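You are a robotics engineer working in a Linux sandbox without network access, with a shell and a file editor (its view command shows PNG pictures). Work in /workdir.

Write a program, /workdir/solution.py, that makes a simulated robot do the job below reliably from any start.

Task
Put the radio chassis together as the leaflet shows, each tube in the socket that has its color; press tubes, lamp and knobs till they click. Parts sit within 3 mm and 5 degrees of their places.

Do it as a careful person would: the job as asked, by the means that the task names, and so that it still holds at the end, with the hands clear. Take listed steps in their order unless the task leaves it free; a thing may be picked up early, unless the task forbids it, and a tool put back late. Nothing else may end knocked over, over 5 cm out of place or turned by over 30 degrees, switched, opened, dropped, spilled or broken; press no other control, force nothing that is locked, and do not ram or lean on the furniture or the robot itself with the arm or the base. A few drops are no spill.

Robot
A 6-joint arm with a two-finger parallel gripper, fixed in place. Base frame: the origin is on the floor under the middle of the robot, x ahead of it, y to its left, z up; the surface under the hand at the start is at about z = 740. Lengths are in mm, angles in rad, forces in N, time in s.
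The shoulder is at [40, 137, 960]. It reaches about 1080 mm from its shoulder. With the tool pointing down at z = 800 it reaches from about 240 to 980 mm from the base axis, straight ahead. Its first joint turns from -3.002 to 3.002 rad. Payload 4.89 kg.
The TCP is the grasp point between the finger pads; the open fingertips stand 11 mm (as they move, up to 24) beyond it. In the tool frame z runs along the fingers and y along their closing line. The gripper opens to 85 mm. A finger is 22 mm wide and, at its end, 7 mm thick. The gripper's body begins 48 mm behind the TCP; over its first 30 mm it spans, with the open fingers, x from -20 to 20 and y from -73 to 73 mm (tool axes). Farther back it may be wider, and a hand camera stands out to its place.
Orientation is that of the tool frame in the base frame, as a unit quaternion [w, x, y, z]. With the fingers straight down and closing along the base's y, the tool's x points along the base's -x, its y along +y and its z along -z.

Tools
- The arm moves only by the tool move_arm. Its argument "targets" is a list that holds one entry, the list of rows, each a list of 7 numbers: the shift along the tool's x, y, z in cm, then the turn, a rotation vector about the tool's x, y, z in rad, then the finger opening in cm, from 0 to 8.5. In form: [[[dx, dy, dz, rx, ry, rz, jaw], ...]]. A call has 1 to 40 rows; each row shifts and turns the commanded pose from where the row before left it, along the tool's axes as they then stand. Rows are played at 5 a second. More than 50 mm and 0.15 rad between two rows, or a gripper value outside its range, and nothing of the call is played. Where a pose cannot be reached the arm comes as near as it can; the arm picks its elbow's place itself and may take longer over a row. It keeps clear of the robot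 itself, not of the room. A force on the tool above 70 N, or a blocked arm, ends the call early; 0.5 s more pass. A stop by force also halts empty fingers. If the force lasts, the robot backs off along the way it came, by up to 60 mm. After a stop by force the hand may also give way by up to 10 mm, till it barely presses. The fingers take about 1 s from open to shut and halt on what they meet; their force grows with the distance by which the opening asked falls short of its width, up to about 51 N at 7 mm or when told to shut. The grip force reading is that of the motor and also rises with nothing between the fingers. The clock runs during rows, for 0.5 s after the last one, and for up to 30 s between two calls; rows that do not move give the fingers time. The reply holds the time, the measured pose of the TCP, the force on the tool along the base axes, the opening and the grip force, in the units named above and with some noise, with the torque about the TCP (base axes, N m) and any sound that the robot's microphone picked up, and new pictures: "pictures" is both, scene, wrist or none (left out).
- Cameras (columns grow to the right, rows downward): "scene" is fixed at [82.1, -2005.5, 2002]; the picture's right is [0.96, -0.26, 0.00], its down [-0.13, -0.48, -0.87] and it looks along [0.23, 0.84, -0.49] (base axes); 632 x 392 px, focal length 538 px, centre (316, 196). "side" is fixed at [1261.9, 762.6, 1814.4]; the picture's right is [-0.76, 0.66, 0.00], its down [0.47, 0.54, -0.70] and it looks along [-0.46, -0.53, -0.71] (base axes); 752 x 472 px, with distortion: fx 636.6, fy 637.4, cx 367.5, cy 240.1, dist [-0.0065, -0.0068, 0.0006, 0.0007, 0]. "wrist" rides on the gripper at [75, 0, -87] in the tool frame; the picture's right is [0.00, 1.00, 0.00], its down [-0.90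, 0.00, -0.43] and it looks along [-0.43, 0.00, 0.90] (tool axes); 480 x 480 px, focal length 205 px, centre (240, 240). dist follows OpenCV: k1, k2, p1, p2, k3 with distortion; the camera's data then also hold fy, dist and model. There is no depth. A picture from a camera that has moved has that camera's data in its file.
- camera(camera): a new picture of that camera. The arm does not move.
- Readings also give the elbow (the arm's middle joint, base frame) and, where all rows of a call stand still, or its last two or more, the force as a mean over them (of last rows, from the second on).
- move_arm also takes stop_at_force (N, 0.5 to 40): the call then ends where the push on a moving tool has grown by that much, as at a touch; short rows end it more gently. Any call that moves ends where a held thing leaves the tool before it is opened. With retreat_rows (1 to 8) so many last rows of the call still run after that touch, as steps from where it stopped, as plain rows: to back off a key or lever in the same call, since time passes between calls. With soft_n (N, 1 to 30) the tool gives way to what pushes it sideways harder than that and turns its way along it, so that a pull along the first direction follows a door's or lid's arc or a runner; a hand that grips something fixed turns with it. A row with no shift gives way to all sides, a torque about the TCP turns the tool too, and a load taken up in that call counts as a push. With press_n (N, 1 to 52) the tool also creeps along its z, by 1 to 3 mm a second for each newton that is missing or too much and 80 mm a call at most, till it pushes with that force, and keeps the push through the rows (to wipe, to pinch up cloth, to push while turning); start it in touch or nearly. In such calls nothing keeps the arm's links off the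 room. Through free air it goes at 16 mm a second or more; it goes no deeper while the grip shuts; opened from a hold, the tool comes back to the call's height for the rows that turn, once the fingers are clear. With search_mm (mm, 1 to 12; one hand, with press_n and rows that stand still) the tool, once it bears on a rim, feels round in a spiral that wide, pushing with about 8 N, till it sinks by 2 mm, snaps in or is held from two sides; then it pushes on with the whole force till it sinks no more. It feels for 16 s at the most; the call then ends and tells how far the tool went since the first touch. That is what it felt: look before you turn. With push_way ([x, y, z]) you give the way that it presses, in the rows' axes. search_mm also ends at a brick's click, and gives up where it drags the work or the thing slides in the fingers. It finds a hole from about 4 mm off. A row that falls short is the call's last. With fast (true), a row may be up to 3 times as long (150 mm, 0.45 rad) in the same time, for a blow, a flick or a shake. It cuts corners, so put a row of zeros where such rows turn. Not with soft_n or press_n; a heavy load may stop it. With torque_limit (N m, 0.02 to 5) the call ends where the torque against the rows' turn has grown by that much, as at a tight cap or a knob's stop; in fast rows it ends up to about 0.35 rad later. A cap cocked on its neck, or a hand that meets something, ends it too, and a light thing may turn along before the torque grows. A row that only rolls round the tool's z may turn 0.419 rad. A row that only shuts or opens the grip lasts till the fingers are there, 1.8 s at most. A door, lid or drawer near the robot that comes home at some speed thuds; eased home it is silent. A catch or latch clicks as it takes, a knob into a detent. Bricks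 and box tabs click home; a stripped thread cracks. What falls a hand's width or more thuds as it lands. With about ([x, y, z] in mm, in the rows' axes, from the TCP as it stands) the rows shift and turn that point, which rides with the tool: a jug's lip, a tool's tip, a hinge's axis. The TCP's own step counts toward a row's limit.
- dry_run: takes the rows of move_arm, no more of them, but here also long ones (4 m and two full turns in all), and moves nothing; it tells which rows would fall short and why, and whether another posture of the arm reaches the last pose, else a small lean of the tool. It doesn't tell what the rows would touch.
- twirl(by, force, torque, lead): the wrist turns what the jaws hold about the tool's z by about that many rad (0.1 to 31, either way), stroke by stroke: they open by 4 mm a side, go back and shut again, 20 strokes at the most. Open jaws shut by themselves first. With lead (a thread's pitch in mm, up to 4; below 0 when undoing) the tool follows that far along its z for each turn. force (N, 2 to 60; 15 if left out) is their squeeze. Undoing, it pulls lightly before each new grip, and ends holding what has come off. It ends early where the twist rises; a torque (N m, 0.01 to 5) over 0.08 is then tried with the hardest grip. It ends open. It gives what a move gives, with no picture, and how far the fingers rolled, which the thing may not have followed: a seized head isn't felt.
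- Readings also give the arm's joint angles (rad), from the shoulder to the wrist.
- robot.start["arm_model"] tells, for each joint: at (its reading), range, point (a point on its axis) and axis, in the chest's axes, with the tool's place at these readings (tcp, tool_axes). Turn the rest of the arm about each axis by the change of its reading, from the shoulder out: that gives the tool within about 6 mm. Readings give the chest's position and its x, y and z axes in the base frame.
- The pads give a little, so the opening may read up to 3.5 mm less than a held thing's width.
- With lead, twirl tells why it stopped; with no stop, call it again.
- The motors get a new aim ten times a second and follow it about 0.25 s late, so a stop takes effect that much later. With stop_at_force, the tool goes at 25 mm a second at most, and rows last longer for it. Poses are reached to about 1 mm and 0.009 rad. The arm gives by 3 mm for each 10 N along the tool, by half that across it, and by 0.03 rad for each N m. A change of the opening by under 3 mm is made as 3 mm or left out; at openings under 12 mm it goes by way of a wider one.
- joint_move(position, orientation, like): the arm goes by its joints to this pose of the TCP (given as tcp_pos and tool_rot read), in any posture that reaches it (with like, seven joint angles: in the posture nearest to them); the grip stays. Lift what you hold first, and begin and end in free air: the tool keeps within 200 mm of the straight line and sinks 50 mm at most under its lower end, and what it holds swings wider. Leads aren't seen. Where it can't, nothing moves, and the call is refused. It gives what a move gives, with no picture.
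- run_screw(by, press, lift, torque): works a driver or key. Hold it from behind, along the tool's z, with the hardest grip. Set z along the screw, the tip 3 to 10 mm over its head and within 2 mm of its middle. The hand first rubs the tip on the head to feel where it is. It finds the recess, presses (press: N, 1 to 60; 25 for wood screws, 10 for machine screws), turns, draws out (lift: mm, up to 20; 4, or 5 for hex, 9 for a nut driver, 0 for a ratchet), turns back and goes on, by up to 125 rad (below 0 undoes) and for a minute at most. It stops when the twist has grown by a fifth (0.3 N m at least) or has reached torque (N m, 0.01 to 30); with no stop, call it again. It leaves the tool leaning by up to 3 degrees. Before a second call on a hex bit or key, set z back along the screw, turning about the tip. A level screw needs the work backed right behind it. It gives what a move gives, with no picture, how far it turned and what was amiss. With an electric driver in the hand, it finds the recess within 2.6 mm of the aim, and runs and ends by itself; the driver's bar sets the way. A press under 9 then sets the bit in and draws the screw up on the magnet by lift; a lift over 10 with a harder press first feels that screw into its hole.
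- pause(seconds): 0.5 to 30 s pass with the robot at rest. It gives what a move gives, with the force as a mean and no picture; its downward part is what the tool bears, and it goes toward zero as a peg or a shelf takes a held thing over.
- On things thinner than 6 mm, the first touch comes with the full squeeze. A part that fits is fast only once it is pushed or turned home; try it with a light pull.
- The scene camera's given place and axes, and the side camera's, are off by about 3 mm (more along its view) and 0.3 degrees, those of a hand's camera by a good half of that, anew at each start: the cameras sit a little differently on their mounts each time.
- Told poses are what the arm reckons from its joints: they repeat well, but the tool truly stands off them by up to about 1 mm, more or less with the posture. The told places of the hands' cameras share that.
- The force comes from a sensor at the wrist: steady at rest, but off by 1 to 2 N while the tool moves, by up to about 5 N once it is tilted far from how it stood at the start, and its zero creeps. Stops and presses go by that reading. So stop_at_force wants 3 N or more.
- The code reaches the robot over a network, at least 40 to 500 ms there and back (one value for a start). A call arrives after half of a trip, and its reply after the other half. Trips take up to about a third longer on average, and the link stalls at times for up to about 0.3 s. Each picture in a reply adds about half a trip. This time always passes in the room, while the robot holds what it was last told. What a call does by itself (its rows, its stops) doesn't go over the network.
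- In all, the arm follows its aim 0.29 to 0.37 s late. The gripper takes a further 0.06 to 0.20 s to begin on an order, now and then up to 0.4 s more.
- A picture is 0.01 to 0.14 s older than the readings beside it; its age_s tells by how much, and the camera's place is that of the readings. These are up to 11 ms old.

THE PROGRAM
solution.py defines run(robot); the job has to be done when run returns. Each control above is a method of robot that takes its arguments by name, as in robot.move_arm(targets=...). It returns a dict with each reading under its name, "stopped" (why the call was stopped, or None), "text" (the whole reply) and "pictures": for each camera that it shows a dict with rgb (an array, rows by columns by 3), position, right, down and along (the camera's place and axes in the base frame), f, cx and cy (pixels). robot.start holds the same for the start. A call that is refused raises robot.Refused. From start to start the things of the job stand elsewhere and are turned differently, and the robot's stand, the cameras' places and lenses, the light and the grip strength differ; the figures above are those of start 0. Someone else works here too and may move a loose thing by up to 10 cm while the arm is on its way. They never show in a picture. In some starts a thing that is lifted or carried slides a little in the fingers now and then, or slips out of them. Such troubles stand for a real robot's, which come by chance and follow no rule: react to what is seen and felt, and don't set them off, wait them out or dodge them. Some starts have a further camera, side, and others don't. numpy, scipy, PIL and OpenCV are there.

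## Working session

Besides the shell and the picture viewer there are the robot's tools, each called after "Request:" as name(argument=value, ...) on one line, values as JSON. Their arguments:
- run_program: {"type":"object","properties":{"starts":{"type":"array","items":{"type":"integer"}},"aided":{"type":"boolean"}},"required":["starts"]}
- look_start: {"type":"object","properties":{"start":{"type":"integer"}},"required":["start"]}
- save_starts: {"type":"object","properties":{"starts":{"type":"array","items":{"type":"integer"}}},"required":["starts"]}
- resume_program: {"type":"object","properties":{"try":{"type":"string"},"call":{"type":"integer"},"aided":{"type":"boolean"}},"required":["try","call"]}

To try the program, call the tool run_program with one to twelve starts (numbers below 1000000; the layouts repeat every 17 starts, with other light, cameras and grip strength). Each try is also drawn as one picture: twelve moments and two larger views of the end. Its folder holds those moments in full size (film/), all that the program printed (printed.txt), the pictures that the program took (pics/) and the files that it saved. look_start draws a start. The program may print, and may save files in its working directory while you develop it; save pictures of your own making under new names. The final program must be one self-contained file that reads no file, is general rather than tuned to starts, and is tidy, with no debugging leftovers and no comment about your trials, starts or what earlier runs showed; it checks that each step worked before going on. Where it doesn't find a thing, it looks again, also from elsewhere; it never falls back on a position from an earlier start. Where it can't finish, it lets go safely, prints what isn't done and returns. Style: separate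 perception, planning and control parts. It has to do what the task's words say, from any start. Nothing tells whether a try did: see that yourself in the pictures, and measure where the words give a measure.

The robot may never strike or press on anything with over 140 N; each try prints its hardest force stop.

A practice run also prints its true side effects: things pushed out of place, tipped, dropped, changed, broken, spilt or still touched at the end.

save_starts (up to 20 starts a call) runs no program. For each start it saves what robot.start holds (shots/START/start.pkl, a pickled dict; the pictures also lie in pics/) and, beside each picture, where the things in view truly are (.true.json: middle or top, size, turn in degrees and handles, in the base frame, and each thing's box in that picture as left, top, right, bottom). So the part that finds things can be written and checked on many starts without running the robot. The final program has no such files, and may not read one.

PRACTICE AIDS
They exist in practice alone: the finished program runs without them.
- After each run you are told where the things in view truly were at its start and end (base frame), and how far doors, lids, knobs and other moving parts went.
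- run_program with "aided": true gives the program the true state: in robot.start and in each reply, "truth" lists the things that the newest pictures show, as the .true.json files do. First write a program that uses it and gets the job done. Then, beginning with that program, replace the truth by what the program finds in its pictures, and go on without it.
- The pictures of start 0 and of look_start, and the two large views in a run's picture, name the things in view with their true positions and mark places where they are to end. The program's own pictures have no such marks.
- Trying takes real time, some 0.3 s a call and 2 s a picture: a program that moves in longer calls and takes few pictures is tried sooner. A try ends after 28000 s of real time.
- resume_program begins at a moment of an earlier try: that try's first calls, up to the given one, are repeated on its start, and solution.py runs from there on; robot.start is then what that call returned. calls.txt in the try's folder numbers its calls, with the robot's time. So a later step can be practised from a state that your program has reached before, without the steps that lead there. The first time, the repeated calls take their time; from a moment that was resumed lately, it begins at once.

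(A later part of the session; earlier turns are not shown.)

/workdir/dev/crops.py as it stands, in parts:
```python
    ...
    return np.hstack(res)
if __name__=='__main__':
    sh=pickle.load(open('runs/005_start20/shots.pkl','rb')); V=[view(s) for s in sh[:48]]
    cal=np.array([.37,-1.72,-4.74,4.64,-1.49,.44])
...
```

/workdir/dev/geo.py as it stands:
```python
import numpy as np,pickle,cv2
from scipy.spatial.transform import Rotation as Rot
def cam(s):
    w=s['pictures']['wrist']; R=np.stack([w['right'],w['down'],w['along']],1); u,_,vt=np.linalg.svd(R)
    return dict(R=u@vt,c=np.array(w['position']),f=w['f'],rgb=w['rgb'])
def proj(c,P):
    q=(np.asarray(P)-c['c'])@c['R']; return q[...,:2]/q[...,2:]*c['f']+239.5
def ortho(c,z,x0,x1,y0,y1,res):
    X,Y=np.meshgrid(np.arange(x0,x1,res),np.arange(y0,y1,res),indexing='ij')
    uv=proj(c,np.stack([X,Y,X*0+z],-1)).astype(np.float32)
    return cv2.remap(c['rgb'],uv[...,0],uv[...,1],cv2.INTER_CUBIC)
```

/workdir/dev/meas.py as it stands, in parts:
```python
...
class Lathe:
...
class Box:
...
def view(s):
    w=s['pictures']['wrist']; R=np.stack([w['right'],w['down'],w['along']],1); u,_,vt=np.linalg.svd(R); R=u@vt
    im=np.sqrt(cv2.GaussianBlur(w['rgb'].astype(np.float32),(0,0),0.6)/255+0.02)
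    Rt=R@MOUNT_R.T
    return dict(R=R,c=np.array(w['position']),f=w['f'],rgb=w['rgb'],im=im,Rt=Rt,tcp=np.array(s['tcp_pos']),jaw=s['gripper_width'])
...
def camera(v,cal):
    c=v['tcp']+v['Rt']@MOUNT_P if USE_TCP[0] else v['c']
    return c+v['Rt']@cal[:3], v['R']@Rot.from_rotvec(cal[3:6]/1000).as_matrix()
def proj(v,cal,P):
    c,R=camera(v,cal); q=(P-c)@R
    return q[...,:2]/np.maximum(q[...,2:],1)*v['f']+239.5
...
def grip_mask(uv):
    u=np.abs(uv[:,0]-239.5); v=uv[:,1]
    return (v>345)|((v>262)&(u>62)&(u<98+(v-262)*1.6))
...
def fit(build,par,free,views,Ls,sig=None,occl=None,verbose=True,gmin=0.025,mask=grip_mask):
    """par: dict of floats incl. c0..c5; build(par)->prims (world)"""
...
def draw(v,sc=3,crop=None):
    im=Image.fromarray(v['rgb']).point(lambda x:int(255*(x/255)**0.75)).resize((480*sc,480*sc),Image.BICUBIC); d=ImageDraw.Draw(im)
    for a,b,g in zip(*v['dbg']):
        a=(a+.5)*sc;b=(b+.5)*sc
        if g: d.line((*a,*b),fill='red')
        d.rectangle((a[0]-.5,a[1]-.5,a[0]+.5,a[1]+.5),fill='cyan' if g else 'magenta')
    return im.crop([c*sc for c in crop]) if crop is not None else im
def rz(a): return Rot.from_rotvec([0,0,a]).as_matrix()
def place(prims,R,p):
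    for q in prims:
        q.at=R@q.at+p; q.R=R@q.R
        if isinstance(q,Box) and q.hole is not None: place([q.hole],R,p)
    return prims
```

View /workdir/v.png

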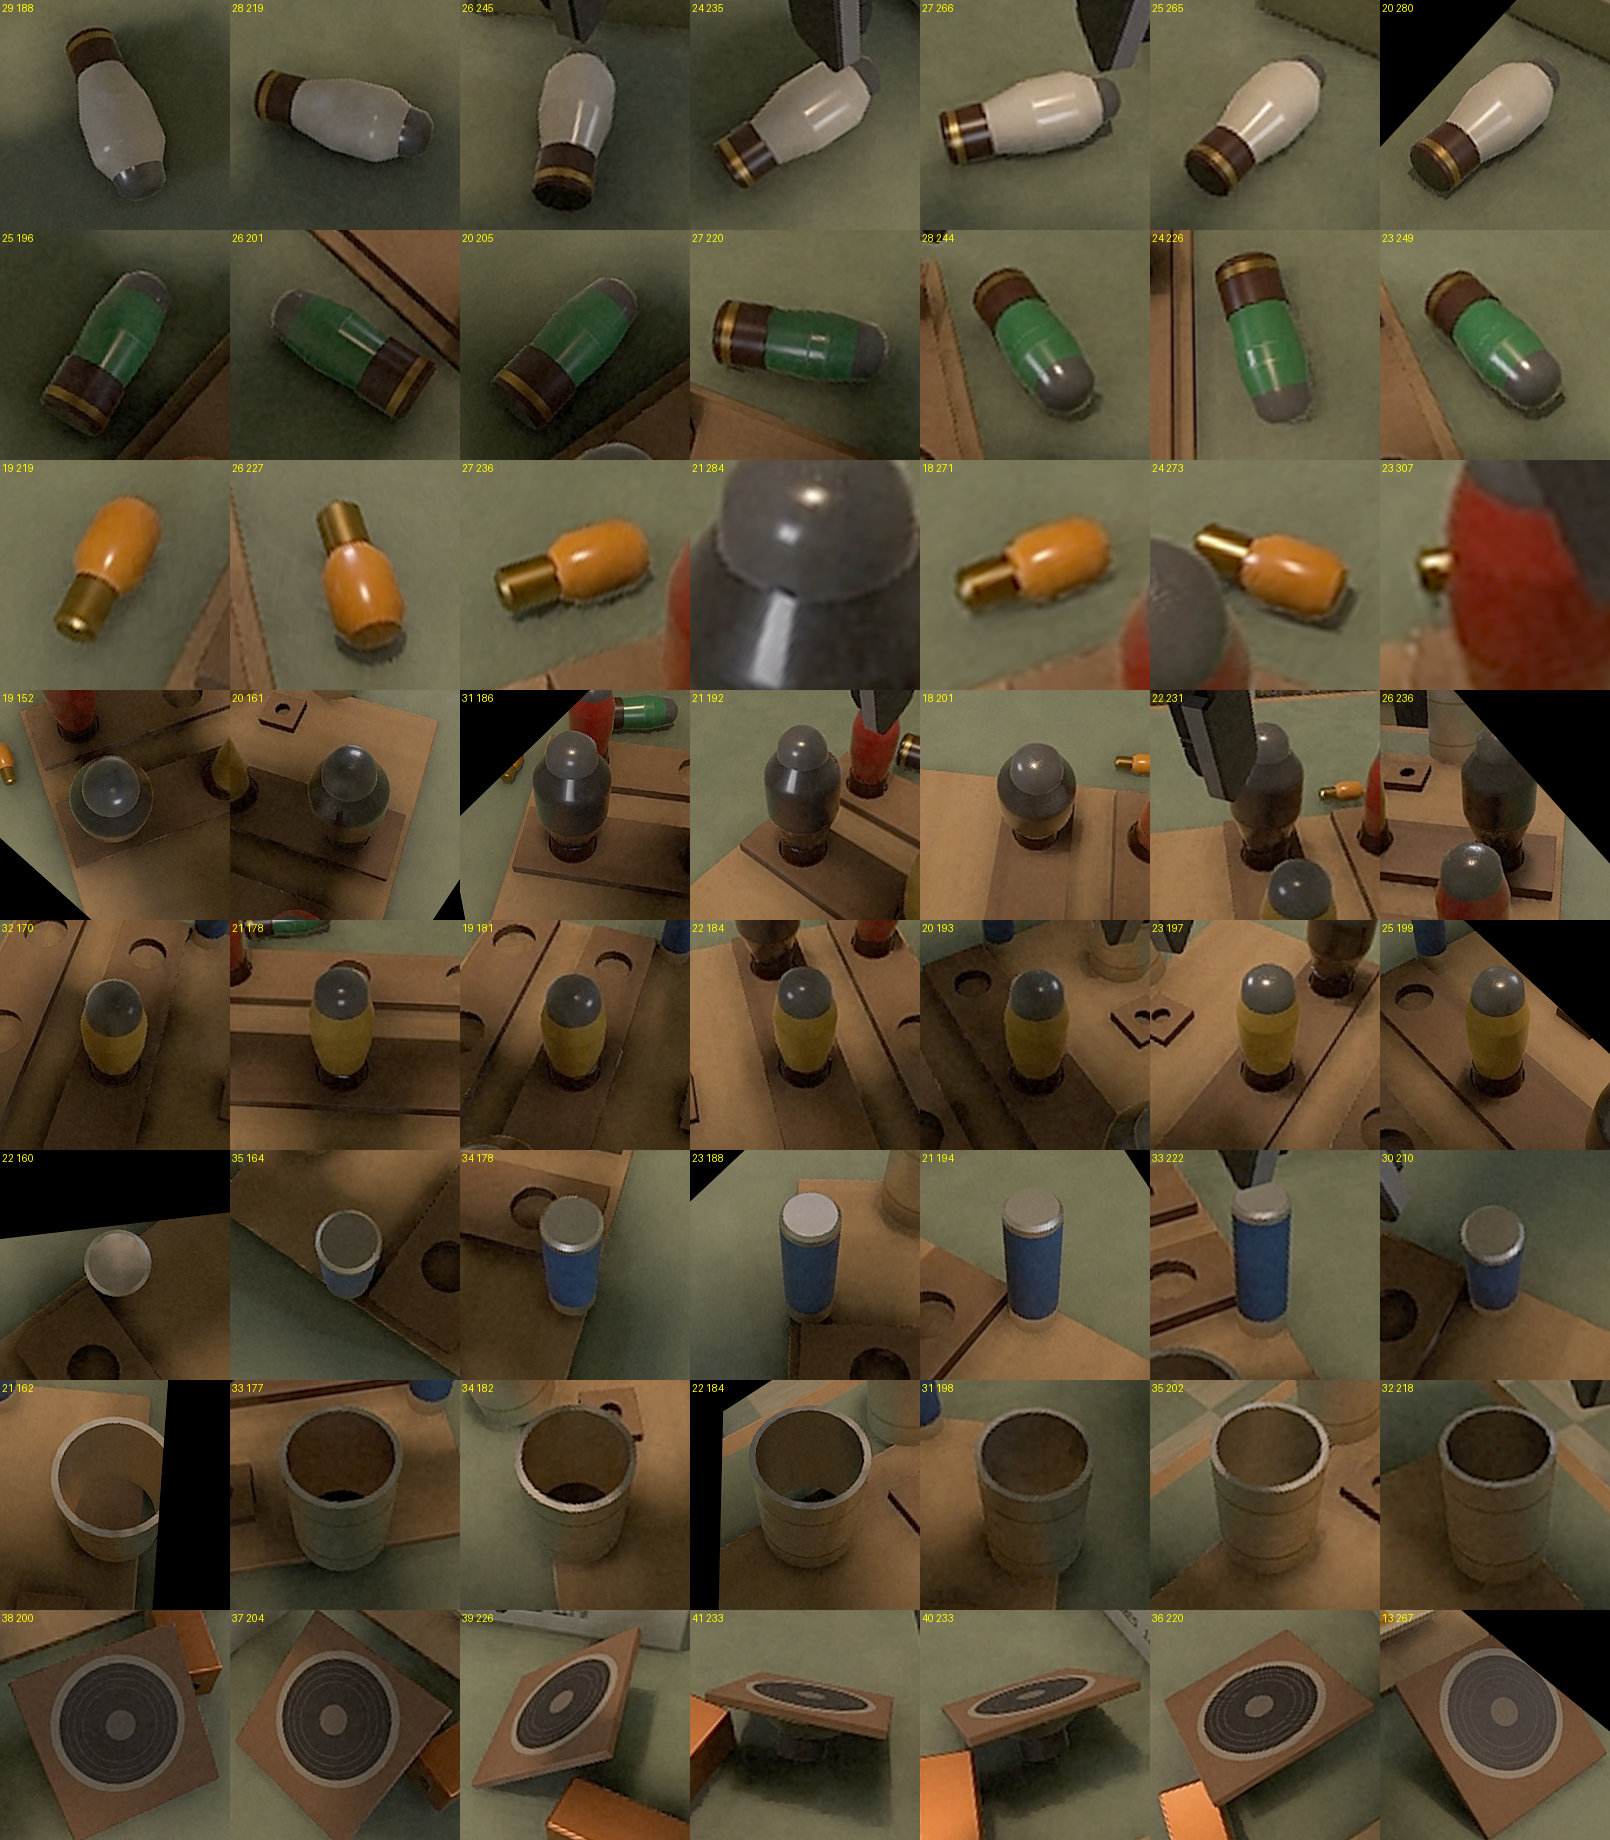

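View /workdir/v2.png

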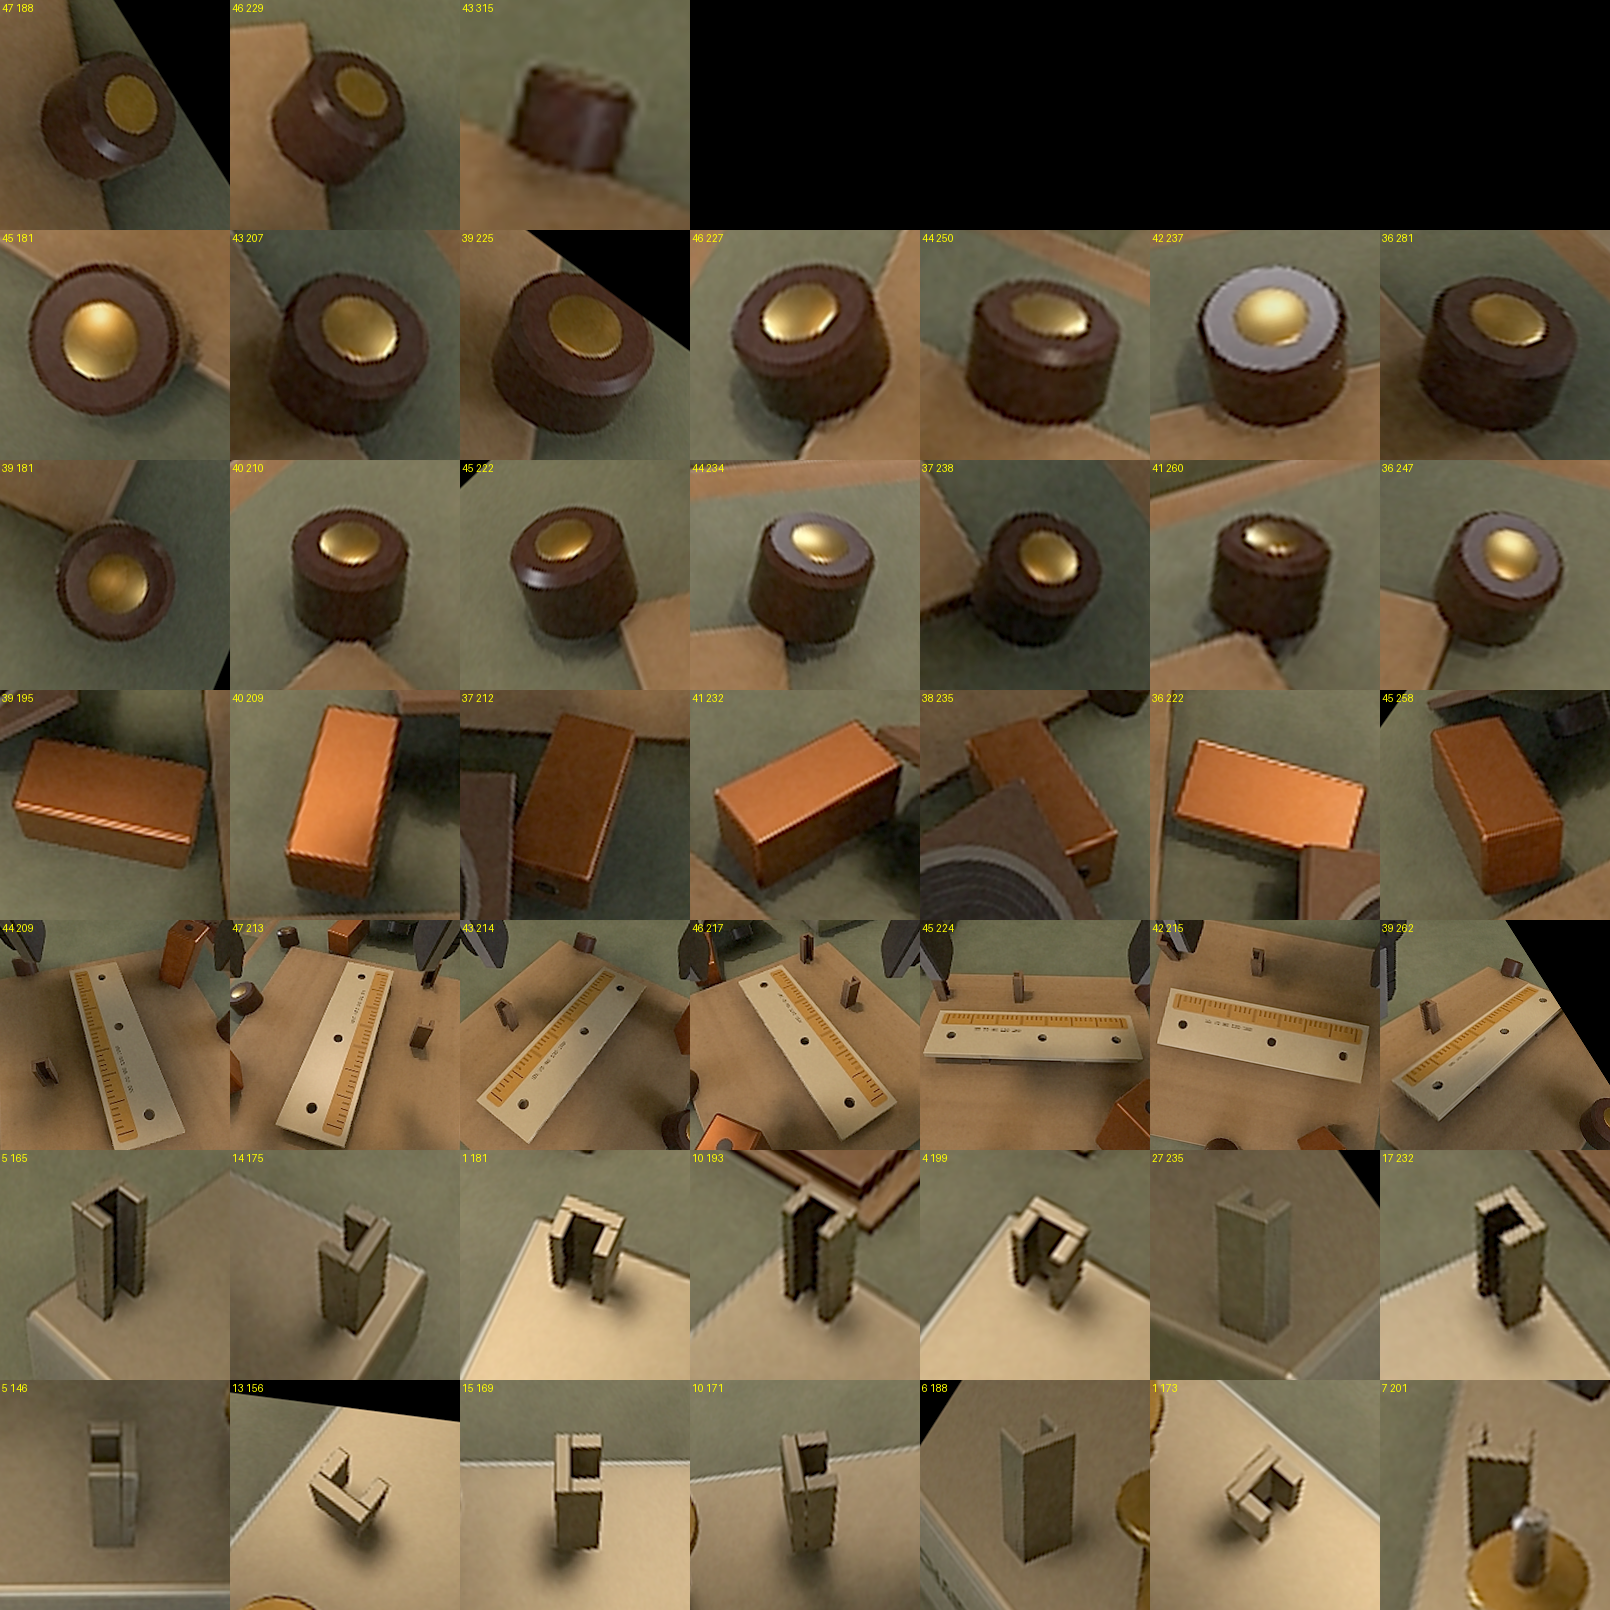

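```bash
cd /workdir; cat > dev/m_parts.py <<'E'
import sys; sys.path.insert(0,'dev')
from meas import *
import json
sh=pickle.load(open('runs/005_start20/shots.pkl','rb')); V=[view(s) for s in sh[:48]]
CAL=dict(zip(['c%d'%i for i in range(6)],[.37,-1.72,-4.74,4.64,-1.49,.44]))
def frame(p): return rz(p['az']/50)@Rot.from_rotvec([0,p['ti']/50,0]).as_matrix()@Rot.from_rotvec([p.get('tx',0)/50,0,0]).as_matrix()@rz(p.get('sp',0)/50)
def put(o,p,H): R=frame(p); return place(o,R,np.array([p['x'],p['y'],p['z']])-R[:,2]*H/2)
def tube(p):
    H=p['H']
    base=Lathe([(0,p['rb']-1),(1,p['rb']),(p['hb'],p['rb'])],rings=[(0,p['rb']-1),(p['b0'],p['rb']),(p['b1'],p['rb']),(p['hb'],p['rb'])])
    glass=Lathe([(p['hb'],p['r0']),(p['z1'],p['R']),(p['z2'],p['R']),(p['z3'],p['r3'])],rings=[(p['z3'],p['r3'])])
    a=np.radians([0,20,40,60,80]); cap=Lathe([(p['z3']+(H-p['z3'])*np.sin(t),p['r4']*np.cos(t)) for t in a],rings=[])
    return put([base,glass,cap],p,p['H0'])
def lamp(p):
    base=Lathe([(0,p['rb']-.7),(.7,p['rb']),(p['hb'],p['rb'])],rings=[(0,p['rb']-.7),(p['hb'],p['rb'])],n=12)
    glass=Lathe([(p['hb'],p['r0']),(p['z1'],p['R']),(p['z2'],p['R']),(p['H'],p['r3'])],rings=[(p['H'],p['r3']),(p['hb'],p['r0'])],n=12)
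    return put([base,glass],p,30)
def capac(p):
    return put([Lathe([(p['z1'],p['R']),(p['z2'],p['R'])]),Lathe([(p['z2'],p['r']),(p['H']-1.5,p['r']),(p['H'],p['r3'])],rings=[(p['H'],p['r3'])]),Lathe([(0,p['r']),(p['z1'],p['r'])],rings=[(0,p['r'])])],p,66)
def shield(p):
    return put([Lathe([(0,p['R']),(p['H'],p['R'])],hole=p['r'],rings=[(0,p['R']),(p['H'],p['R']),(p['H'],p['r']),(0,p['r']),(p['z1'],p['R']),(p['z2'],p['R'])])],p,58)
def knob(p):
    return put([Lathe([(0,p['R']),(p['z1'],p['R']),(p['z2'],p['r2'])],rings=[(0,p['R']),(p['z2'],p['r2']),(p['z2'],p['r3'])])],p,18)
def can(p): return put([Box((-p['a'],-p['a'],0),(p['a'],p['a'],p['H']),n=8),Lathe([(p['H']-1,p['r']),(p['H'],p['r'])],rings=[(p['H'],p['r'])],sil=False,n=10)],p,60)
def speaker(p):
    F=np.array([[0,0,1],[1,0,0],[0,1,0.]]) # lathe z -> part x (back)
    o=[Box((-p['t'],-p['w'],-p['h']),(p['t'],p['w'],p['h']),n=8),
       Lathe([(-p['t']-.01,p['ro']),(0,p['ro'])],(0,0,p['cz']),R=F,rings=[(-p['t']-.01,p['ro']),(-p['t']-.01,p['ri']),(-p['t']-.01,p['rc'])],sil=False),
       Lathe([(p['t'],p['b0']),(p['x1'],p['b1'])],(0,0,p['cz']),R=F),Lathe([(p['x1'],p['m']),(p['x2'],p['m'])],(0,0,p['cz']),R=F)]
    return put(o,p,0)
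def dial(p):
    o=[Box((-p['a'],-p['b'],0),(p['a'],p['b'],p['H']),n=10),Box((p['s0'],-p['sb'],p['H']-.01),(p['s1'],p['sb'],p['H']),n=8)]
    for k in '123': o.append(Lathe([(0,1),(1,1)],(p['hx'],p['h'+k],0),rings=[(p['H'],p['r'])],sil=False,n=12))
    return put(o,p,5)
def go(name,build,par,pose,shape,views=None,Ls=([6,5,4,3,2],[3,2,2,1.5,1.5]),sig=None):
    par=dict(par,**CAL); c=np.array([[par['x'],par['y'],par['z']]]); cal=np.array(list(CAL.values()))
    vs=[]
    for i,v in enumerate(V):
        uv=proj(v,cal,c)
        if (views is None and (uv>30).all() and (uv<450).all() and not grip_mask(uv)[0] and np.linalg.norm(v['c']-c)<300) or (views and i in views): vs.append(v)
    print('--',name,len(vs))
    par=fit(build,par,pose,vs,Ls[0],verbose=False,sig={k:10 for k in pose})
    par=fit(build,par,pose+shape,vs,Ls[1][:-1],verbose=False,sig=sig); par=fit(build,par,pose+shape,vs,Ls[1][-1:],sig=sig)
    vs.sort(key=lambda v:np.linalg.norm(v['c']-c)); ims=[]
    for v in vs[:5]:
        uv=proj(v,cal,c)[0]; h=int(min(90,(par.get('H',80)*.5+14)*205/((c[0]-v['c'])@v['R'][:,2])))
        ims.append(np.array(draw(v,5,(int(uv[0])-h,int(uv[1])-h,int(uv[0])+h,int(uv[1])+h)).resize((330,330),Image.LANCZOS)))
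    while len(ims)<5: ims.append(ims[0]*0)
    return np.hstack(ims)
D=np.pi/180*50
if __name__=='__main__':
    out=[];P=['x','y','z','az','ti']; S='H rb hb b0 b1 r0 z1 R z2 z3 r3 r4'.split()
    T=dict(rb=13,hb=20,b0=3,b1=7,r0=12)
    out.append(go('white',tube,dict(T,x=820,y=76,z=758,az=-93*D,ti=84*D,H=86,H0=86,z1=47,R=17.5,z2=61,z3=75,r3=12,r4=11),P,S))
    out.append(go('green',tube,dict(T,x=744,y=182,z=753,az=-75*D,ti=89*D,H=66,H0=66,z1=36,R=13.5,z2=44,z3=55,r3=11,r4=11),P,S))
    out.append(go('black',tube,dict(T,x=615,y=212,z=791,az=0,ti=0,H=90,H0=90,z1=49,R=19,z2=64,z3=79,r3=12,r4=11),P[:2],S[0:1]+S[5:]))
    out.append(go('gold',tube,dict(T,x=615,y=134,z=785,az=0,ti=0,H=78,H0=78,z1=42,R=14.5,z2=54,z3=67,r3=11,r4=11),P[:2],S[0:1]+S[5:]))
    out.append(go('lamp',lamp,dict(x=678,y=269,z=747,az=1*D,ti=90*D,rb=4.5,hb=11,r0=4.5,z1=16,z2=24,R=7,H=30,r3=4.5),P,'rb hb r0 z1 z2 R H r3'.split(),views=[19,26,27,18,24]))
    Image.fromarray(np.vstack(out)).save('v.png'); out=[]
    out.append(go('cap',capac,dict(x=580,y=27,z=779,az=0,ti=0,z1=6,z2=60,R=10.5,r=10.2,H=66,r3=9),P[:2],'z1 z2 R r H r3'.split()))
    out.append(go('shield',shield,dict(x=517,y=83,z=775,az=0,ti=0,z1=12,z2=44,R=19.5,r=17,H=58),P[:2],'z1 z2 R r H'.split()))
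    out.append(go('knobL',knob,dict(x=498,y=-440,z=753,az=180*D,ti=17*D,z1=14.5,z2=16.5,R=16,r2=14,r3=8),P,'z1 z2 R r2 r3'.split()))
    out.append(go('knobS',knob,dict(x=498,y=-333,z=752,az=135*D,ti=15*D,z1=14.5,z2=16.5,R=12.5,r2=10.5,r3=6),P,'z1 z2 R r2 r3'.split()))
    out.append(go('can',can,dict(x=568,y=-303,z=754,az=77*D,ti=90*D,a=14,H=60,r=4),P,'a H r'.split()))
    out.append(go('speaker',speaker,dict(x=625,y=-260,z=766,az=-90*D,ti=127*D,t=2.5,w=41,h=42,ro=35,ri=31,rc=7,cz=4,b0=30,b1=13,x1=16,m=13,x2=28),P+['sp'],'t w h ro ri rc cz b0 b1 x1 m x2'.split(),Ls=([12,10,8,6,5,4,3,2],[3,2,2,1.5,1.5])))
    out.append(go('dial',dial,dict(x=610,y=-456,z=760.5,az=0,ti=0,a=25,b=88,H=5,s0=7,s1=21,sb=83,hx=-5,h1=-70,h2=-8,h3=70,r=3.7),P[:4],'a b H s0 s1 sb hx h1 h2 h3 r'.split()))
    Image.fromarray(np.vstack(out)).resize((1320,1848)).save('v2.png')
E
python3 dev/m_parts.py
```

```text
-- white 12
L 1.5 n 1112 med 0.232 inl 0.781
x=820.39(0.04) y=77.09(0.06) z=757.40(0.05) az=-78.24(0.06) ti=73.79(0.09) H=86.67(0.15) rb=12.38(0.04) hb=20.57(0.09) b0=3.46(0.09) b1=7.28(0.09) r0=12.44(0.16) z1=44.31(0.94) R=17.64(0.07) z2=63.14(0.32) z3=73.75(0.09) r3=12.27(0.08) r4=12.05(0.08)
-- green 14
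L 1.5 n 1250 med 0.237 inl 0.766
x=744.76(0.04) y=183.36(0.05) z=752.94(0.05) az=-67.27(0.08) ti=78.82(0.12) H=66.71(0.14) rb=12.62(0.04) hb=20.55(0.08) b0=3.37(0.08) b1=6.98(0.08) r0=12.01(0.14) z1=36.11(0.98) R=13.60(0.07) z2=43.47(0.74) z3=53.71(0.10) r3=12.00(0.08) r4=11.89(0.07)
-- black 11
L 1.5 n 703 med 0.315 inl 0.617
x=615.33(0.03) y=213.75(0.03) H=91.49(0.19) r0=12.50(0.23) z1=46.40(0.73) R=18.81(0.07) z2=66.86(0.29) z3=78.08(0.08) r3=11.86(0.04) r4=11.89(0.07)
-- gold 16
L 1.5 n 1185 med 0.378 inl 0.582
x=615.18(0.02) y=135.70(0.03) H=80.09(0.16) r0=12.07(0.14) z1=41.60(0.96) R=14.53(0.06) z2=56.11(0.41) z3=65.88(0.07) r3=11.53(0.04) r4=11.55(0.06)
-- lamp 5
L 1.5 n 285 med 0.189 inl 0.818
x=678.08(0.06) y=270.99(0.05) z=747.12(0.09) az=1.08(0.24) ti=78.59(0.43) rb=4.18(0.05) hb=10.89(0.09) r0=4.67(0.09) z1=15.67(0.38) z2=24.64(0.53) R=6.70(0.07) H=29.39(0.11) r3=4.88(0.11)
-- cap 11
L 1.5 n 966 med 0.211 inl 0.804
x=580.19(0.02) y=28.57(0.02) z1=1.57(0.16) z2=61.87(0.08) R=10.56(0.03) r=10.47(0.03) H=66.13(0.05) r3=9.04(0.02)
-- shield 11
L 1.5 n 856 med 0.451 inl 0.535
x=517.55(0.04) y=83.36(0.03) z1=11.46(0.21) z2=43.82(0.16) R=19.48(0.03) r=17.18(0.04) H=58.05(0.05)
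-- knobL 8
L 1.5 n 568 med 0.193 inl 0.882
x=498.49(0.05) y=-438.23(0.04) z=753.17(0.11) az=156.71(0.57) ti=15.33(0.20) z1=16.57(0.26) z2=18.20(0.12) R=15.61(0.05) r2=14.06(0.04) r3=8.02(0.03)
-- knobS 10
L 1.5 n 675 med 0.181 inl 0.864
x=498.14(0.04) y=-331.92(0.04) z=752.29(0.10) az=113.22(0.52) ti=15.43(0.21) z1=16.29(0.20) z2=18.00(0.10) R=12.21(0.04) r2=10.52(0.04) r3=6.24(0.03)
-- can 8
L 1.5 n 512 med 0.365 inl 0.607
x=568.55(0.04) y=-301.06(0.07) z=753.34(0.09) az=67.76(0.09) ti=78.08(0.16) a=13.49(0.04) H=58.66(0.09) r=1.71(0.35)
-- speaker 13Traceback (most recent call last):
  File "/workdir/dev/m_parts.py", line 65, in <module>
    out.append(go('speaker',speaker,dict(x=625,y=-260,z=766,az=-90*D,ti=127*D,t=2.5,w=41,h=42,ro=35,ri=31,rc=7,cz=4,b0=30,b1=13,x1=16,m=13,x2=28),P+['sp'],'t w h ro ri rc cz b0 b1 x1 m x2'.split(),Ls=([12,10,8,6,5,4,3,2],[3,2,2,1.5,1.5])))
               ~~^^^^^^^^^^^^^^^^^^^^^^^^^^^^^^^^^^^^^^^^^^^^^^^^^^^^^^^^^^^^^^^^^^^^^^^^^^^^^^^^^^^^^^^^^^^^^^^^^^^^^^^^^^^^^^^^^^^^^^^^^^^^^^^^^^^^^^^^^^^^^^^^^^^^^^^^^^^^^^^^^^^^^^^^^^^^^^^^^^^^^^^^^^^^^^^^^^^^^^^^^^^^^^^^^^^^^^^^^^^^^
  File "/workdir/dev/m_parts.py", line 42, in go
    par=fit(build,par,pose,vs,Ls[0],verbose=False,sig={k:10 for k in pose})
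  File "/workdir/dev/meas.py", line 94, in fit
    q=dict(par); q[k]+=0.02; alt.append((build(q),cal(q)))
                 ~^^^
KeyError: 'sp'
```

View /workdir/v.png

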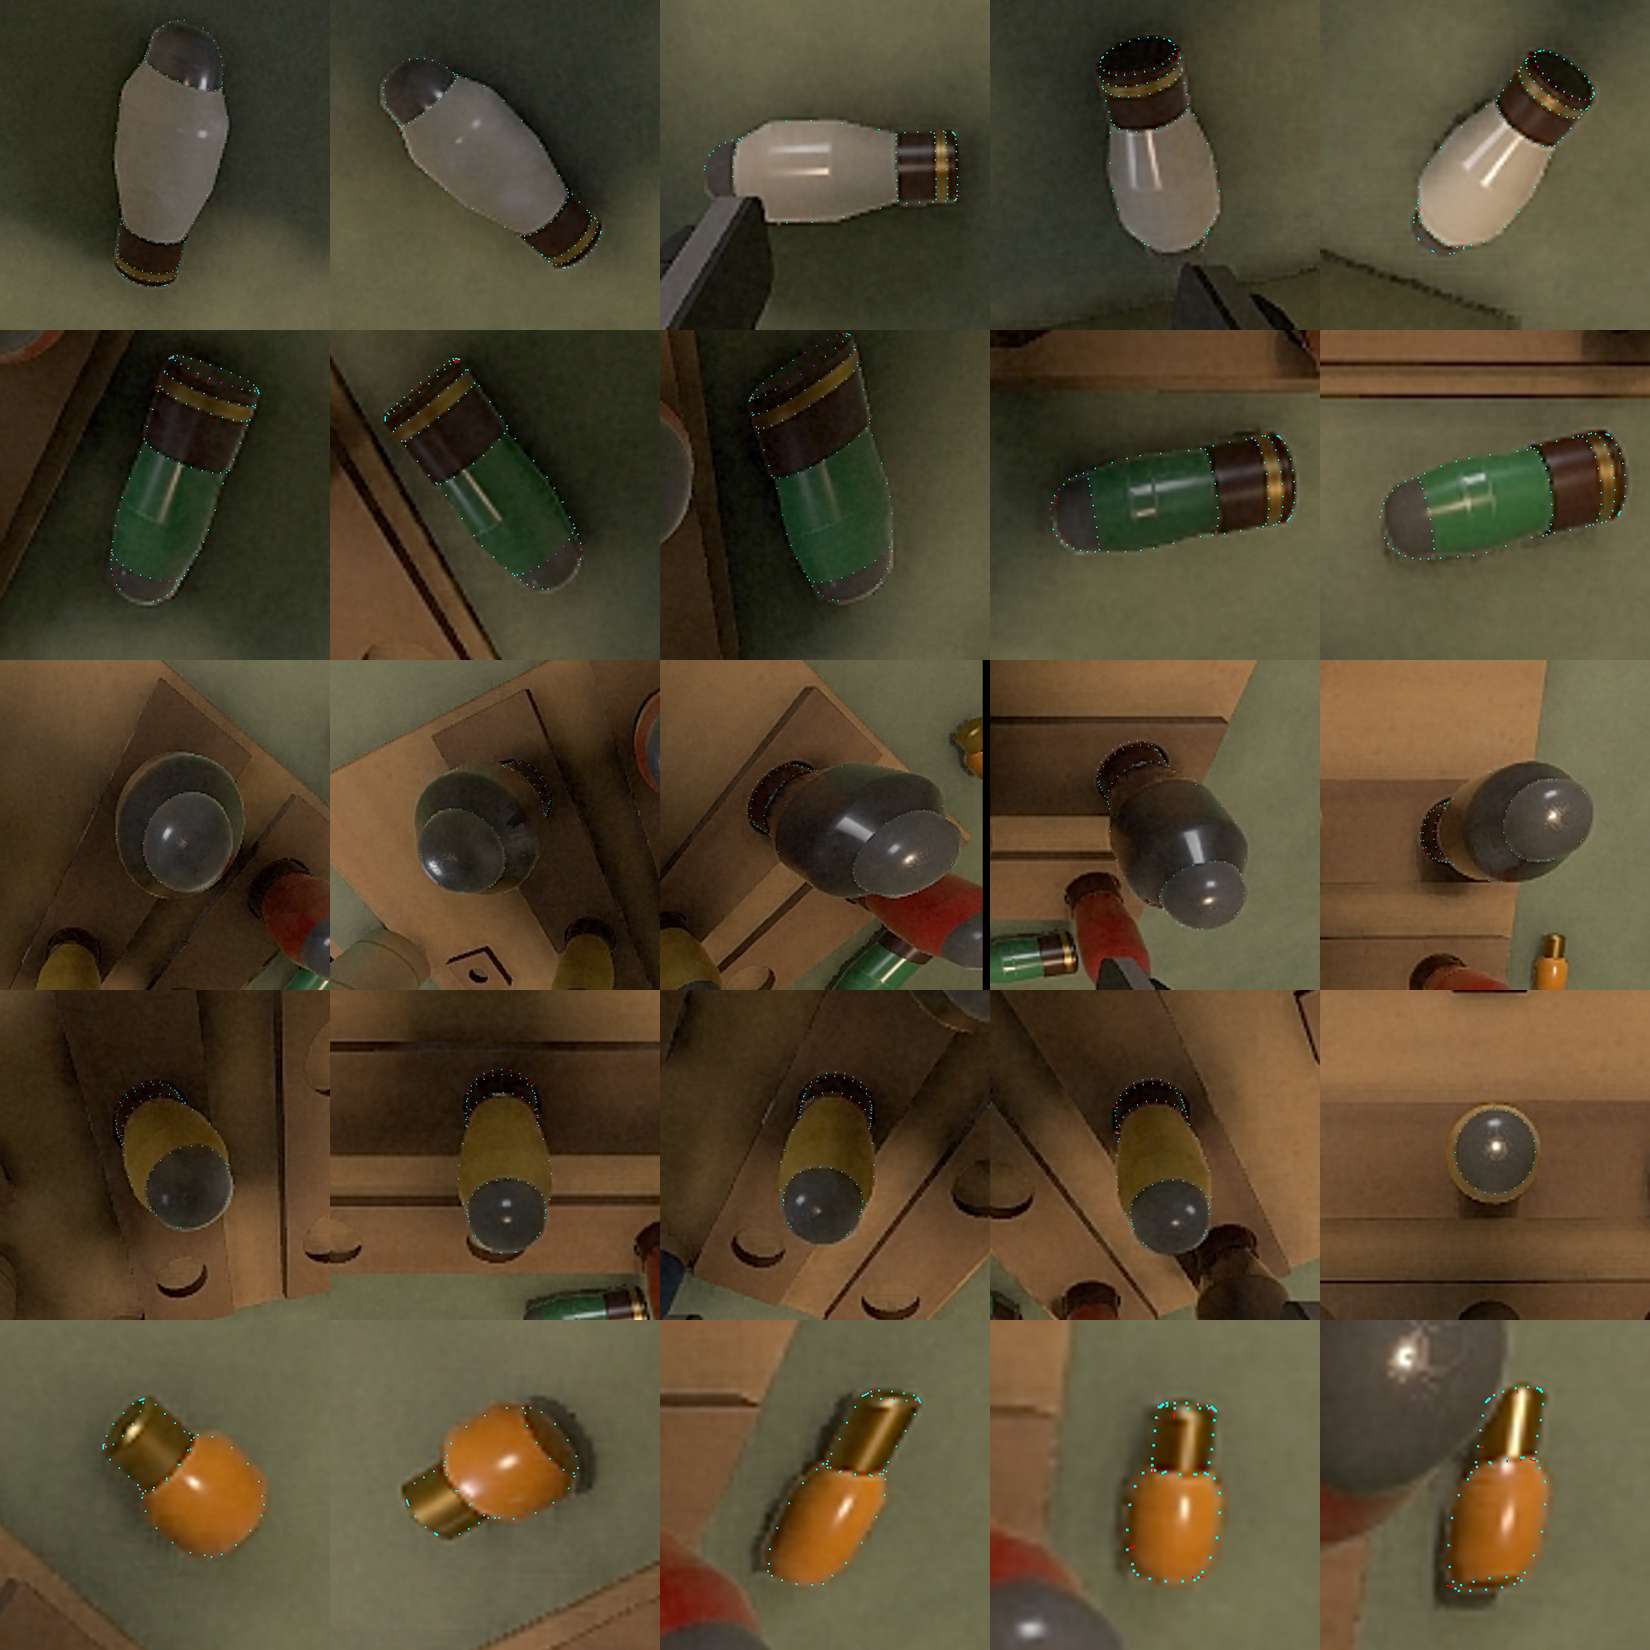

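View /workdir/v2.png

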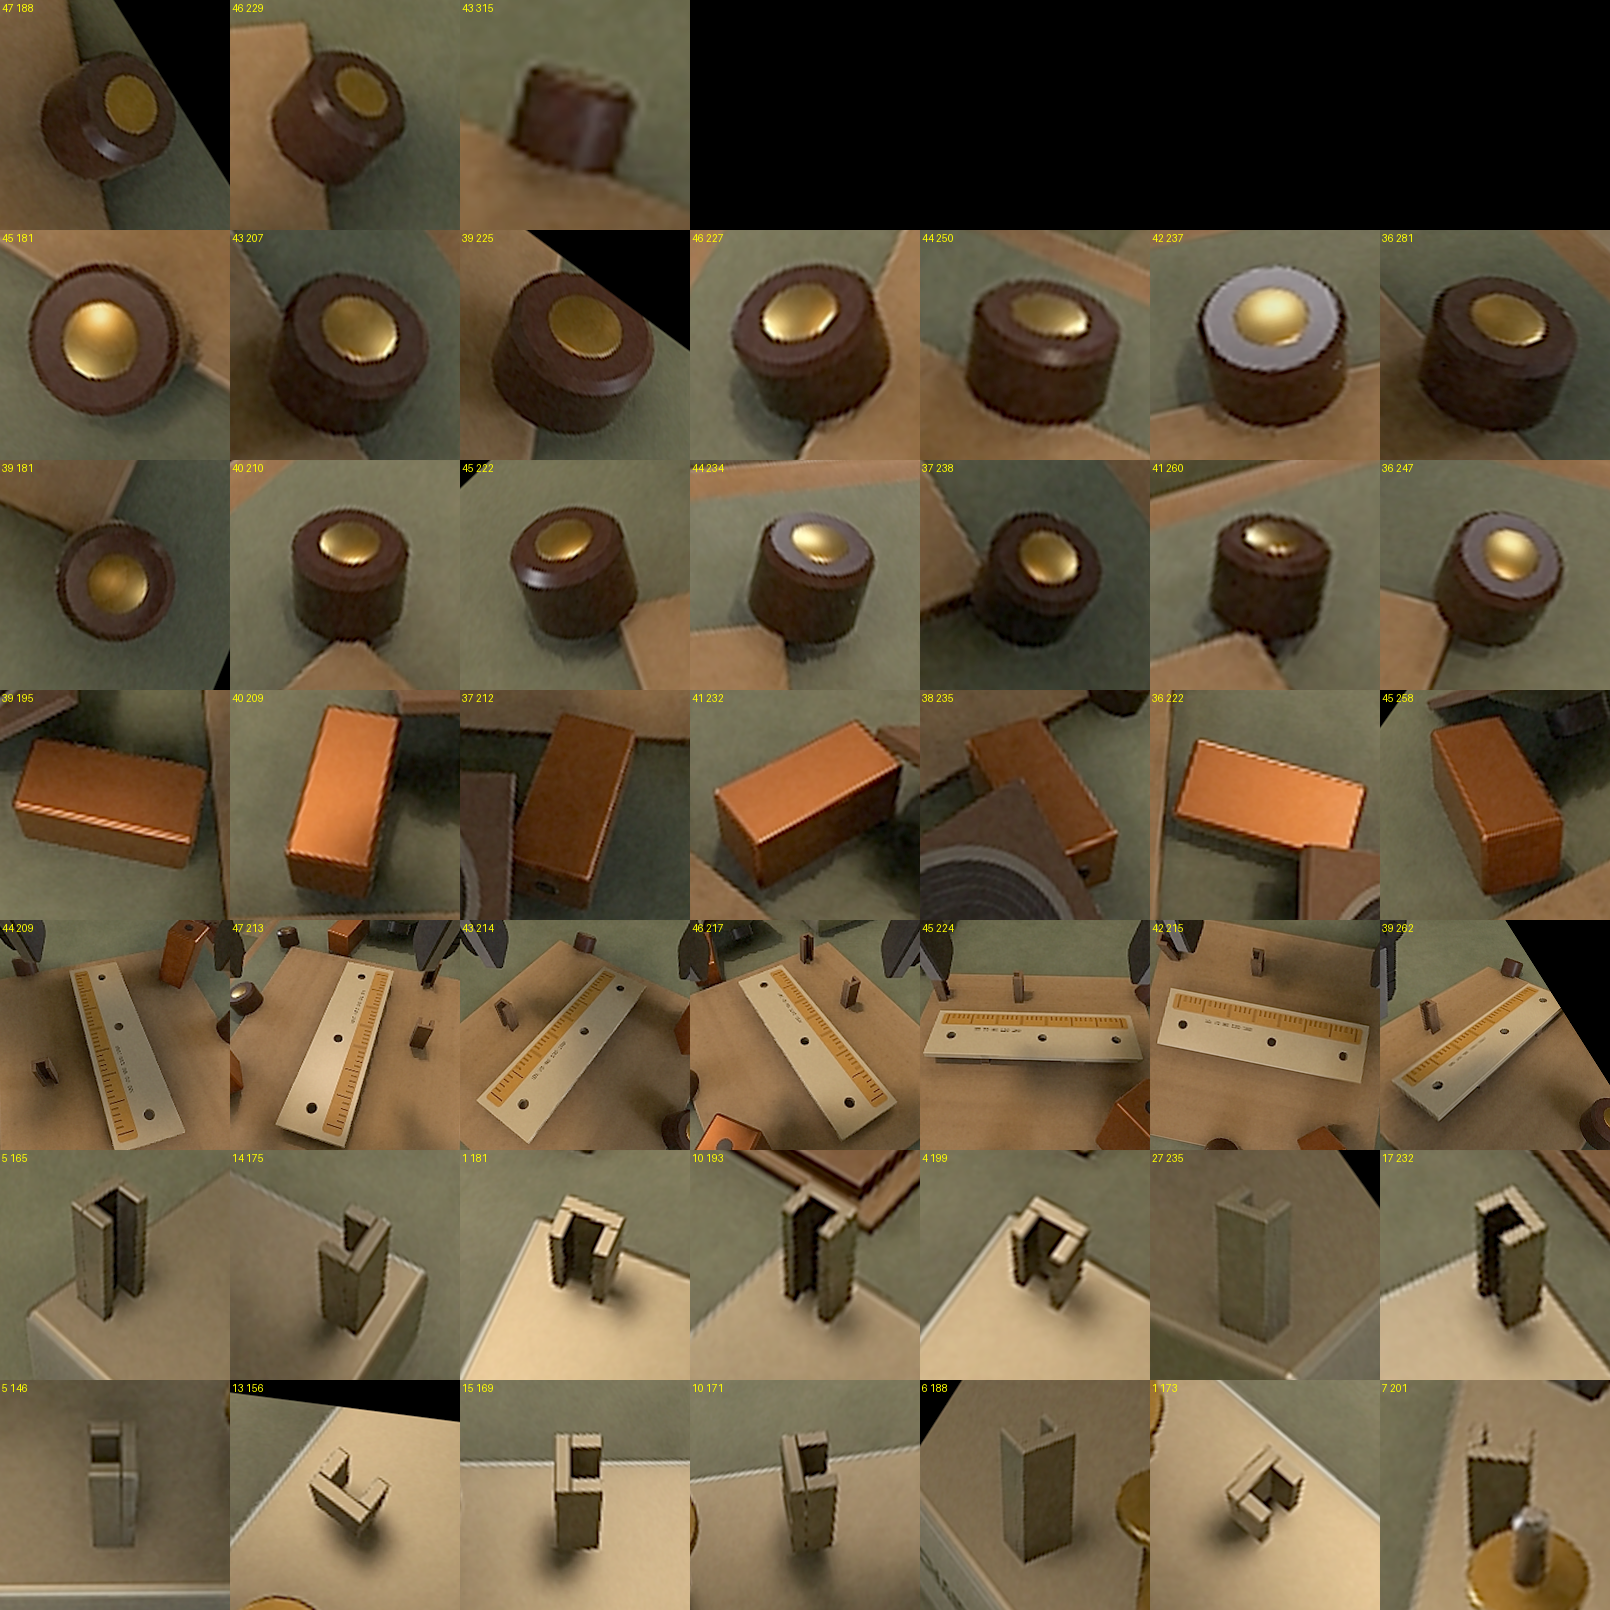

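```bash
cd /workdir; cat > dev/m3.py <<'E'
import sys; sys.path.insert(0,'dev')
from m_parts import *
P=['x','y','z','az','ti'];out=[]
out.append(go('speaker',speaker,dict(x=625,y=-258,z=766,az=-90*D,ti=127*D,sp=0,t=2.5,w=41,h=42,ro=35,ri=31,rc=7,cz=4,b0=30,b1=13,x1=16,m=13,x2=28),P+['sp'],'t w h ro ri rc cz b0 b1 x1 m x2'.split(),Ls=([14,12,10,8,6,5,4,3,2],[4,3,3,2,2,1.5,1.5])))
out.append(go('dial',dial,dict(x=610,y=-455,z=760.5,az=0,ti=0,a=25,b=88,H=5,s0=7,s1=21,sb=83,hx=-5,h1=-70,h2=-8,h3=70,r=3.7),P[:4],'a b H s0 s1 sb hx h1 h2 h3 r'.split()))
def tray1(p):
    o=[Box((-p['a'],-p['b'],0),(p['a'],p['b'],p['t']),n=12)]
    for k in '12':
        o.append(Box((p['s'+k]-p['sa'],-p['sb'],p['t']),(p['s'+k]+p['sa'],p['sb'],p['sh']),n=10))
        for y in (-78,0,78): o.append(Lathe([(0,1),(1,1)],(p['s'+k],y,0),rings=[(p['sh'],p['hr'])],sil=False,n=16))
    o.append(Box((p['lx']-p['la'],-p['la'],p['t']),(p['lx']+p['la'],p['la'],p['lh']),n=5)); o.append(Lathe([(0,1),(1,1)],(p['lx'],0,0),rings=[(p['lh'],p['lr'])],sil=False,n=12))
    return put(o,p,0)
out.append(go('tray1',tray1,dict(x=610,y=135,z=740,az=0,ti=0,a=100,b=107,t=6,s1=5,s2=75,sa=21,sb=102,sh=13,hr=14,lx=-70,la=13,lh=13,lr=5),['x','y','az'],'a b t s1 s2 sa sb sh hr lx la lh lr'.split(),views=range(18,36),Ls=([4,3],[5,4,3,3,2,2,1.5,1.5])))
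def tray2(p):
    o=[Box((-p['a'],-p['b'],0),(p['a'],p['b'],p['t']),n=12)]
    for k in '12': o.append(Box((p['ux']-p['ua'],p['u'+k]-p['ub'],p['t']),(p['ux']+p['ua'],p['u'+k]+p['ub'],p['uh']),n=4))
    return put(o,p,0)
out.append(go('tray2',tray2,dict(x=610,y=-455,z=740,az=0,ti=0,a=105,b=115,t=6,ux=64,ua=6,ub=4.5,u1=18,u2=98,uh=26),['x','y','az'],'a b t ux ua ub u1 u2 uh'.split(),views=range(36,48),Ls=([4,3],[8,6,5,4,3,3,2,2,1.5,1.5])))
Image.fromarray(np.vstack(out[:2])).save('v.png')
import geo
cs=[geo.cam(s) for s in sh[:48]]
for c,v in zip(cs,V): c['c'],c['R']=camera(v,np.array(list(CAL.values())))
a=np.median([geo.ortho(cs[i],746,480,740,5,265,0.5) for i in (18,21,22,23,30,33,35)],0).astype(np.uint8)
b=np.median([geo.ortho(cs[i],746,480,740,-585,-325,0.5) for i in (42,43,44,45,46,47)],0).astype(np.uint8)
Image.fromarray(np.hstack([a,b])).point(lambda x:int(255*(x/255)**0.7)).save('v2.png')
E
python3 dev/m3.py
```

```text
-- speaker 13
L 1.5 n 696 med 0.497 inl 0.501
x=625.27(0.05) y=-253.57(0.08) z=767.69(0.14) az=-76.42(0.10) ti=106.80(0.16) sp=3.70(0.16) t=1.65(0.11) w=40.74(0.07) h=41.80(0.12) ro=34.06(0.10) ri=30.93(0.09) rc=5.84(0.07) cz=4.72(0.12) b0=29.96(1.19) b1=13.00(0.66) x1=16.65(0.28) m=13.45(0.16) x2=23.53(0.20)
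-- dial 8
L 1.5 n 1663 med 0.211 inl 0.806
x=610.24(0.03) y=-454.42(0.02) z=760.70(0.18) az=0.01(0.02) a=24.93(0.04) b=87.97(0.03) H=4.97(0.18) s0=7.28(0.06) s1=20.89(0.06) sb=82.67(0.03) hx=-5.06(0.06) h1=-69.95(0.08) h2=-7.88(0.08) h3=70.11(0.08) r=3.60(0.03)
-- tray1 18
L 1.5 n 3737 med 0.254 inl 0.733
x=606.03(0.05) y=135.70(0.02) az=-0.03(0.01) a=100.62(0.05) b=110.15(0.05) t=6.55(0.07) s1=9.05(0.05) s2=79.12(0.05) sa=21.94(0.02) sb=100.53(0.06) sh=13.84(0.03) hr=14.39(0.02) lx=-65.94(0.06) la=13.88(0.02) lh=12.76(0.07) lr=5.46(0.04)
-- tray2 12
L 1.5 n 1282 med 0.247 inl 0.724
x=610.01(0.03) y=-454.36(0.03) az=0.00(0.01) a=104.59(0.04) b=114.66(0.03) t=5.77(0.06) ux=62.49(0.05) ua=6.17(0.04) ub=4.67(0.03) u1=17.68(0.06) u2=98.34(0.06) uh=34.24(0.14)
```

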